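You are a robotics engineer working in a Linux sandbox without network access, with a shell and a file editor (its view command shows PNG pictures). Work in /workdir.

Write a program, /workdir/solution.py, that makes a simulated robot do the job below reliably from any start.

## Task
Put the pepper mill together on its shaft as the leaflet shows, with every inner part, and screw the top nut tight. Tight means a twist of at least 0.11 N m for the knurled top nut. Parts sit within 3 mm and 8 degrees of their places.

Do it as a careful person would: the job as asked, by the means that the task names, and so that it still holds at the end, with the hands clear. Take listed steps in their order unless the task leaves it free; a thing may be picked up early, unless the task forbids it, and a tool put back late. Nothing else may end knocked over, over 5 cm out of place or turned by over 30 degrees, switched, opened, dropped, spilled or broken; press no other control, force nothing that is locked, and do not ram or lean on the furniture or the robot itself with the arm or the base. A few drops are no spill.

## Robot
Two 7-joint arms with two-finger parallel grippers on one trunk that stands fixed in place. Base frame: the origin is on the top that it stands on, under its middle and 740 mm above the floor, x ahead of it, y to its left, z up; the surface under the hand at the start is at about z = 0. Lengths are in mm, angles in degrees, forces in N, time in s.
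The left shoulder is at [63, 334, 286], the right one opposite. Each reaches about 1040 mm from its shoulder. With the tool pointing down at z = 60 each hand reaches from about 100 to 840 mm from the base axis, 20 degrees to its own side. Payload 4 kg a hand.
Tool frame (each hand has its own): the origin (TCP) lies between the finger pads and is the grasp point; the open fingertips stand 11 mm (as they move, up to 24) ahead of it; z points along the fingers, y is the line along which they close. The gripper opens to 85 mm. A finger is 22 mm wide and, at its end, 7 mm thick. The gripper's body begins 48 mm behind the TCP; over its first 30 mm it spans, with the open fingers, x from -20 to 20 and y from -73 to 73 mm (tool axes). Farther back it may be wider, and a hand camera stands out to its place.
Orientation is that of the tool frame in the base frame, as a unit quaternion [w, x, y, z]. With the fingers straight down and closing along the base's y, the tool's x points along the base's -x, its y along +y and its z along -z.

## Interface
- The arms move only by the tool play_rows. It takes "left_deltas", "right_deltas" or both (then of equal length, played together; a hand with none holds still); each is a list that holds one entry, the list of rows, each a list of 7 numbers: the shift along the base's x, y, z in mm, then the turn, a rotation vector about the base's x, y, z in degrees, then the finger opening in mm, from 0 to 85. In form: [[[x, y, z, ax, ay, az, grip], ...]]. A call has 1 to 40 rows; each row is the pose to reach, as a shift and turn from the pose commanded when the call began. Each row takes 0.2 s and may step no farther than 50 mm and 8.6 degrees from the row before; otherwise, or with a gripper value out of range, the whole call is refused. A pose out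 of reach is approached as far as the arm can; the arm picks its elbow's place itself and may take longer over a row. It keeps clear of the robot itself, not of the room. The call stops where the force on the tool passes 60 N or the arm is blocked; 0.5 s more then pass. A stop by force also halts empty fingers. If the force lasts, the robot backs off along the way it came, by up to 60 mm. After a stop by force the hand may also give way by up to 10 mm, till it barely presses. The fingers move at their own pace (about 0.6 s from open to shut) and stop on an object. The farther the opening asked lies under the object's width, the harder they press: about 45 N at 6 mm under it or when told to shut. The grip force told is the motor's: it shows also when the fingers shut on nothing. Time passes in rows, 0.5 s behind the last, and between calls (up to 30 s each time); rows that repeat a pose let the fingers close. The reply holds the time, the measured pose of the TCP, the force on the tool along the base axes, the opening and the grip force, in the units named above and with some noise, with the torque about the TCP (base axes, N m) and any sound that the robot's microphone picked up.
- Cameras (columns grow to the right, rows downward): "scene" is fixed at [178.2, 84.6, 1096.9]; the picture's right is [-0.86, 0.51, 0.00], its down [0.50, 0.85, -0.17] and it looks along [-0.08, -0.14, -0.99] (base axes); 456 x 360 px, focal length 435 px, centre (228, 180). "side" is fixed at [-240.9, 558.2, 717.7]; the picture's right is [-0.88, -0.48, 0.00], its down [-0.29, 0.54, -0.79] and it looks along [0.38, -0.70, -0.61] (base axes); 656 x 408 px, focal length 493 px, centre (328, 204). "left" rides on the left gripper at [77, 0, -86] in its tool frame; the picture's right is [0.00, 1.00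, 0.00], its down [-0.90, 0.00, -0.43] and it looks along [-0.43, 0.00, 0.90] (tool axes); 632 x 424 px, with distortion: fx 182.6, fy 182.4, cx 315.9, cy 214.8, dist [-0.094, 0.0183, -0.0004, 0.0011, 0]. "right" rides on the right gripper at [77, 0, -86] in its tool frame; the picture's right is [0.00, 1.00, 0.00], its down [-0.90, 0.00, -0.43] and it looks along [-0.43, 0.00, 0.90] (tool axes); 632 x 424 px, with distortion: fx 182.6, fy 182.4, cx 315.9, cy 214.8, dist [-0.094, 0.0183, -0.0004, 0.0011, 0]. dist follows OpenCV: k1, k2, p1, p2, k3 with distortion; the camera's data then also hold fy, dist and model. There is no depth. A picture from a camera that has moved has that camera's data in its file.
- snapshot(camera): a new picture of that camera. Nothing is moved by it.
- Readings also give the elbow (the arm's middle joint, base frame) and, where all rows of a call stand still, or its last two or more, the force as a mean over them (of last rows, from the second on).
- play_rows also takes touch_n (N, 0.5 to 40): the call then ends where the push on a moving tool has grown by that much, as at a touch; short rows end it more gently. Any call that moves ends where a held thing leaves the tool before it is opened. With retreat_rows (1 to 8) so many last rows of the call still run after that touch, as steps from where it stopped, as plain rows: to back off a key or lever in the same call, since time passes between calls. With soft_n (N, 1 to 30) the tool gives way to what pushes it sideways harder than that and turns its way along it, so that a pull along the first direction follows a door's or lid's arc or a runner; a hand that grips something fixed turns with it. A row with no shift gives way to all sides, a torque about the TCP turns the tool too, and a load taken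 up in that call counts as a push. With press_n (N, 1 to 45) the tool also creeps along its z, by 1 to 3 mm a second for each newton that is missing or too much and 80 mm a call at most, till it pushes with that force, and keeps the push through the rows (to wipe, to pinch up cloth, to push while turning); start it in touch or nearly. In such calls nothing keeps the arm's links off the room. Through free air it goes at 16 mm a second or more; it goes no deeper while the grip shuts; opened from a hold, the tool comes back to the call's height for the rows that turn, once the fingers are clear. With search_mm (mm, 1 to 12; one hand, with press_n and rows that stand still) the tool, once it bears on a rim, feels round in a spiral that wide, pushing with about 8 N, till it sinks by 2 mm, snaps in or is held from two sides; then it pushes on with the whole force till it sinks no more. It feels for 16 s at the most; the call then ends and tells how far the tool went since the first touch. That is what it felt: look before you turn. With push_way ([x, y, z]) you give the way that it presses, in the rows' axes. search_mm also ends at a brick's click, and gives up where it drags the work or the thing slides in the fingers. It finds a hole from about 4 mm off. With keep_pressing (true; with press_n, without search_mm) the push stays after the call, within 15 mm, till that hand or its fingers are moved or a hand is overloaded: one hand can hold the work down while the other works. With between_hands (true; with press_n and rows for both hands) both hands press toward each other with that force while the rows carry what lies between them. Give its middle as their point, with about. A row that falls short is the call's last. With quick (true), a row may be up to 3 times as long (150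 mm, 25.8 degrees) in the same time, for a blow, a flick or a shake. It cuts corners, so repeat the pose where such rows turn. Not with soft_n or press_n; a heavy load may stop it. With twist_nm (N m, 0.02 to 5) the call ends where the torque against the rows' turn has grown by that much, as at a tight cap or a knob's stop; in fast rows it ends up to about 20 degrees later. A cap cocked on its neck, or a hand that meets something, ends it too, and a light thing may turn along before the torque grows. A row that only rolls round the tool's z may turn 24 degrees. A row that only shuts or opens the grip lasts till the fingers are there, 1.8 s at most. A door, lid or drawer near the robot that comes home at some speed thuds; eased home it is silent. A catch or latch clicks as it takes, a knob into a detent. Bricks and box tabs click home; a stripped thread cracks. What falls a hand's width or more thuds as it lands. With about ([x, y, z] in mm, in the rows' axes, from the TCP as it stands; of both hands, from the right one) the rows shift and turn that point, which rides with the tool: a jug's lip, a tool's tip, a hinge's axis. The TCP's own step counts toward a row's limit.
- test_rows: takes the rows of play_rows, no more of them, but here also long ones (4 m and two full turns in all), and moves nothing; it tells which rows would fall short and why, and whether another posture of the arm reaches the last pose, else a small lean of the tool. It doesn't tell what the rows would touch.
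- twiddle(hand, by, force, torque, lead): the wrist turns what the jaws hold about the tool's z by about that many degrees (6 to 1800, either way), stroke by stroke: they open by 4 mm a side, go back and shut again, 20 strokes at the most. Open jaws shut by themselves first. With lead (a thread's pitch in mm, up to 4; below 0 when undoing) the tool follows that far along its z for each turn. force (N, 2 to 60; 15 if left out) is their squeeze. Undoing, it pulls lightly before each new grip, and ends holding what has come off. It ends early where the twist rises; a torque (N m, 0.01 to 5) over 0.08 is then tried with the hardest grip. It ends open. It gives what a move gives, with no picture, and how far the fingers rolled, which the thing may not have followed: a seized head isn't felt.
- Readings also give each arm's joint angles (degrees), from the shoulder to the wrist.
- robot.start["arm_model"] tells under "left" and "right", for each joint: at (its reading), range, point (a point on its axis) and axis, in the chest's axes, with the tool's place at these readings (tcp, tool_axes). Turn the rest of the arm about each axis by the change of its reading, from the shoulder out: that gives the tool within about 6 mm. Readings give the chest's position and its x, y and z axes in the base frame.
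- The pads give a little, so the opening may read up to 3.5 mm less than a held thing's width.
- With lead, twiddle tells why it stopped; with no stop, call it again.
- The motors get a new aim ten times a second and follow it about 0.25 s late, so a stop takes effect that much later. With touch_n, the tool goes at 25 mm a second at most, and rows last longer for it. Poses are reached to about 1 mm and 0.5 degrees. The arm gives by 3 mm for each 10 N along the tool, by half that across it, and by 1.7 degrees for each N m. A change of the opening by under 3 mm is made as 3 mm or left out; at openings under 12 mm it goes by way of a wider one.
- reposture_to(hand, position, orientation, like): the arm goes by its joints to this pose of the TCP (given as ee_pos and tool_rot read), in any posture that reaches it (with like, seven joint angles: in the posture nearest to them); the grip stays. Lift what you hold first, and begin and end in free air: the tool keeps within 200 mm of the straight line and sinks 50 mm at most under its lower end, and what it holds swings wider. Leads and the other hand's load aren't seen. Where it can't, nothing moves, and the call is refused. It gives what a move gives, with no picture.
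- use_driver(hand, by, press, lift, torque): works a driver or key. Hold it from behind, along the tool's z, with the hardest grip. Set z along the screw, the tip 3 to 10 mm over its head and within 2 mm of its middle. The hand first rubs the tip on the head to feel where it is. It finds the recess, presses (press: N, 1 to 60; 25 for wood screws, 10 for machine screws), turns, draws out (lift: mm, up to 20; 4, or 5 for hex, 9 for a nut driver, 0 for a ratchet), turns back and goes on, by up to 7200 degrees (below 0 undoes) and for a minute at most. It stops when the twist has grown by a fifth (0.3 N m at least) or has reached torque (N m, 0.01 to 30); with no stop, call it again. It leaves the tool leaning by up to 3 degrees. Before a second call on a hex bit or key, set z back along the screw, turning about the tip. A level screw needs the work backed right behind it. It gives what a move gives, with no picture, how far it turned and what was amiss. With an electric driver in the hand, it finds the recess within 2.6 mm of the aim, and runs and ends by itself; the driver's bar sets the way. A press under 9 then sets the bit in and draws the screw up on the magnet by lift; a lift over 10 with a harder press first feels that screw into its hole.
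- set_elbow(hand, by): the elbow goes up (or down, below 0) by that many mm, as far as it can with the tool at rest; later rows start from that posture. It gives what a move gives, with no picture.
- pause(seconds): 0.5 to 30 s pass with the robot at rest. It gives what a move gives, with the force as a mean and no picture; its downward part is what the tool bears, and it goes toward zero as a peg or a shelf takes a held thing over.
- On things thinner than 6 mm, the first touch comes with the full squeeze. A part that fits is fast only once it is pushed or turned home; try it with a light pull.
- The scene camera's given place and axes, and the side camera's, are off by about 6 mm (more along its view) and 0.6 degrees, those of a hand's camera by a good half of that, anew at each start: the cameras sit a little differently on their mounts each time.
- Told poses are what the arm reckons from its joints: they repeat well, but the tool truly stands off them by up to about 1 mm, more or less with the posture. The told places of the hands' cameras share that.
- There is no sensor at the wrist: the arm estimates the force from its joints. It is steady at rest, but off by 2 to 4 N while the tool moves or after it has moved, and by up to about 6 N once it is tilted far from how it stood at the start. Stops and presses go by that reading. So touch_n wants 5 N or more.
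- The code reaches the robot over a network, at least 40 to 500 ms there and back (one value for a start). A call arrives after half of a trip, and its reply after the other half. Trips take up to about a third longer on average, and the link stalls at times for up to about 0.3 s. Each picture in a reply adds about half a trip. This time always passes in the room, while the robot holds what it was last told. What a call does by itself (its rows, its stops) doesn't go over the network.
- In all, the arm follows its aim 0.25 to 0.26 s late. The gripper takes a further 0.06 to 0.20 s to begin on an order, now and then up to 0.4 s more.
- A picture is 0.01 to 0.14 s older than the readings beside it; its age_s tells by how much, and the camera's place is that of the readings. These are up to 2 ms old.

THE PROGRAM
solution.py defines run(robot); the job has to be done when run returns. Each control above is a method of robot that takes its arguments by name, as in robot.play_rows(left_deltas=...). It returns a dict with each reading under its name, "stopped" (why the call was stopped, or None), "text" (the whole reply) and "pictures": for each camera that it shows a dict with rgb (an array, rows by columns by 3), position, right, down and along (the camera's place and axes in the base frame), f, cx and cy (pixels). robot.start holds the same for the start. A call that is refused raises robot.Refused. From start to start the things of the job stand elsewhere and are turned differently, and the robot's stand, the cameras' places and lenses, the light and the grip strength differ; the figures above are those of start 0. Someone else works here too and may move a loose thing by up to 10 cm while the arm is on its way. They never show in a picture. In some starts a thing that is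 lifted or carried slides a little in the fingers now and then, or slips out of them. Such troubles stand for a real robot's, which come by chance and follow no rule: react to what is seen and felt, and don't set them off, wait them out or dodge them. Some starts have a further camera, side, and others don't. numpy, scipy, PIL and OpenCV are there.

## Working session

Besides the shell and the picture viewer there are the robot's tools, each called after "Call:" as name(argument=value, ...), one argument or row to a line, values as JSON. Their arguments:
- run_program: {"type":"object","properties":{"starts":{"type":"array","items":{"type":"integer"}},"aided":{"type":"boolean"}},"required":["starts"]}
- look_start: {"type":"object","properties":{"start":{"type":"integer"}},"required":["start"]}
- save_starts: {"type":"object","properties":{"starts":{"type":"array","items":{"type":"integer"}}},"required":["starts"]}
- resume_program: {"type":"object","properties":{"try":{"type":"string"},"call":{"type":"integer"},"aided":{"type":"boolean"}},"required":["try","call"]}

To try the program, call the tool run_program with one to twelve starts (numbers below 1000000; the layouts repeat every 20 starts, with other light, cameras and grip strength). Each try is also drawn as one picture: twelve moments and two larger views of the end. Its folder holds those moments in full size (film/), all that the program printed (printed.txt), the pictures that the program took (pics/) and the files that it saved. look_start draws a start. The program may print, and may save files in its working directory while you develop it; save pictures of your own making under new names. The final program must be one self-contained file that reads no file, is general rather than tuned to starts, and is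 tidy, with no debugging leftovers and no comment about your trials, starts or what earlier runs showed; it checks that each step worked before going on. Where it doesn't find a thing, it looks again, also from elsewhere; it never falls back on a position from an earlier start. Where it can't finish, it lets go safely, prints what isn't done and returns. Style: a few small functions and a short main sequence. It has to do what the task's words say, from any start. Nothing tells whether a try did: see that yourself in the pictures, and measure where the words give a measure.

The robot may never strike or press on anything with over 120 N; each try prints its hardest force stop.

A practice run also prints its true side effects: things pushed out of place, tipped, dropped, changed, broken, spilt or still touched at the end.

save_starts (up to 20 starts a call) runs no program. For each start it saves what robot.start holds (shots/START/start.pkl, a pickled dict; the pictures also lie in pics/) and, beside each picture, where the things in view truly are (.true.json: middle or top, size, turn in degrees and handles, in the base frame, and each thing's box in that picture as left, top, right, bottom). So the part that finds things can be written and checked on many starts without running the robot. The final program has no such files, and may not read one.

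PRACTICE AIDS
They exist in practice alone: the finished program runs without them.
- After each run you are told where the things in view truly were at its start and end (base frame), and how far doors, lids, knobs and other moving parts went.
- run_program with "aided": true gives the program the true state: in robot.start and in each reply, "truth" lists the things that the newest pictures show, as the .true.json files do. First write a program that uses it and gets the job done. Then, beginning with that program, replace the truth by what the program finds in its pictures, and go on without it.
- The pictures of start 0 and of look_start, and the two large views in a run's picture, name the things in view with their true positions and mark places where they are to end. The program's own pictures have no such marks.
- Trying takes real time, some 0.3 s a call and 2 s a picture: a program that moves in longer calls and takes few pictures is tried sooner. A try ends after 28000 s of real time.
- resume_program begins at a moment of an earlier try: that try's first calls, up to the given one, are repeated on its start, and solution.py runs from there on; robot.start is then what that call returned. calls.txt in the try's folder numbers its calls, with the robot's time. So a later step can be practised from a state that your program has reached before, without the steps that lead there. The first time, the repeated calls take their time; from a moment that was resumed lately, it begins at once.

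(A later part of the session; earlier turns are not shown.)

```bash
cd /workdir && cmp solution.py runs/057_start125/solution.py && echo "identical to the program of the last 12 tries"; grep -n -i -E "open\(|pickle|truth|debug|todo|start [0-9]|run [0-9]" solution.py; grep -n "print(" solution.py; cat runs/057_start*/printed.txt | sed 's/the [a-z ]* slipped/X slipped/; s/the [a-z ]* is gone/X is gone/' | sort | uniq -c; grep -l slipped runs/057_start*/printed.txt | wc -l
```

```text
identical to the program of the last 12 tries
46:        print(f"Trouble: {trouble}")
1641:    print("The mill is together and its top nut is tight." if cell.tight else "Not done: " + ", ".join(left))
     12 The mill is together and its top nut is tight.
      3 Trouble: X is gone from its place
      9 Trouble: X slipped out of the fingers
      1 Trouble: the guide bush is not between the fingers
      1 Trouble: the left arm found no way through
5
```

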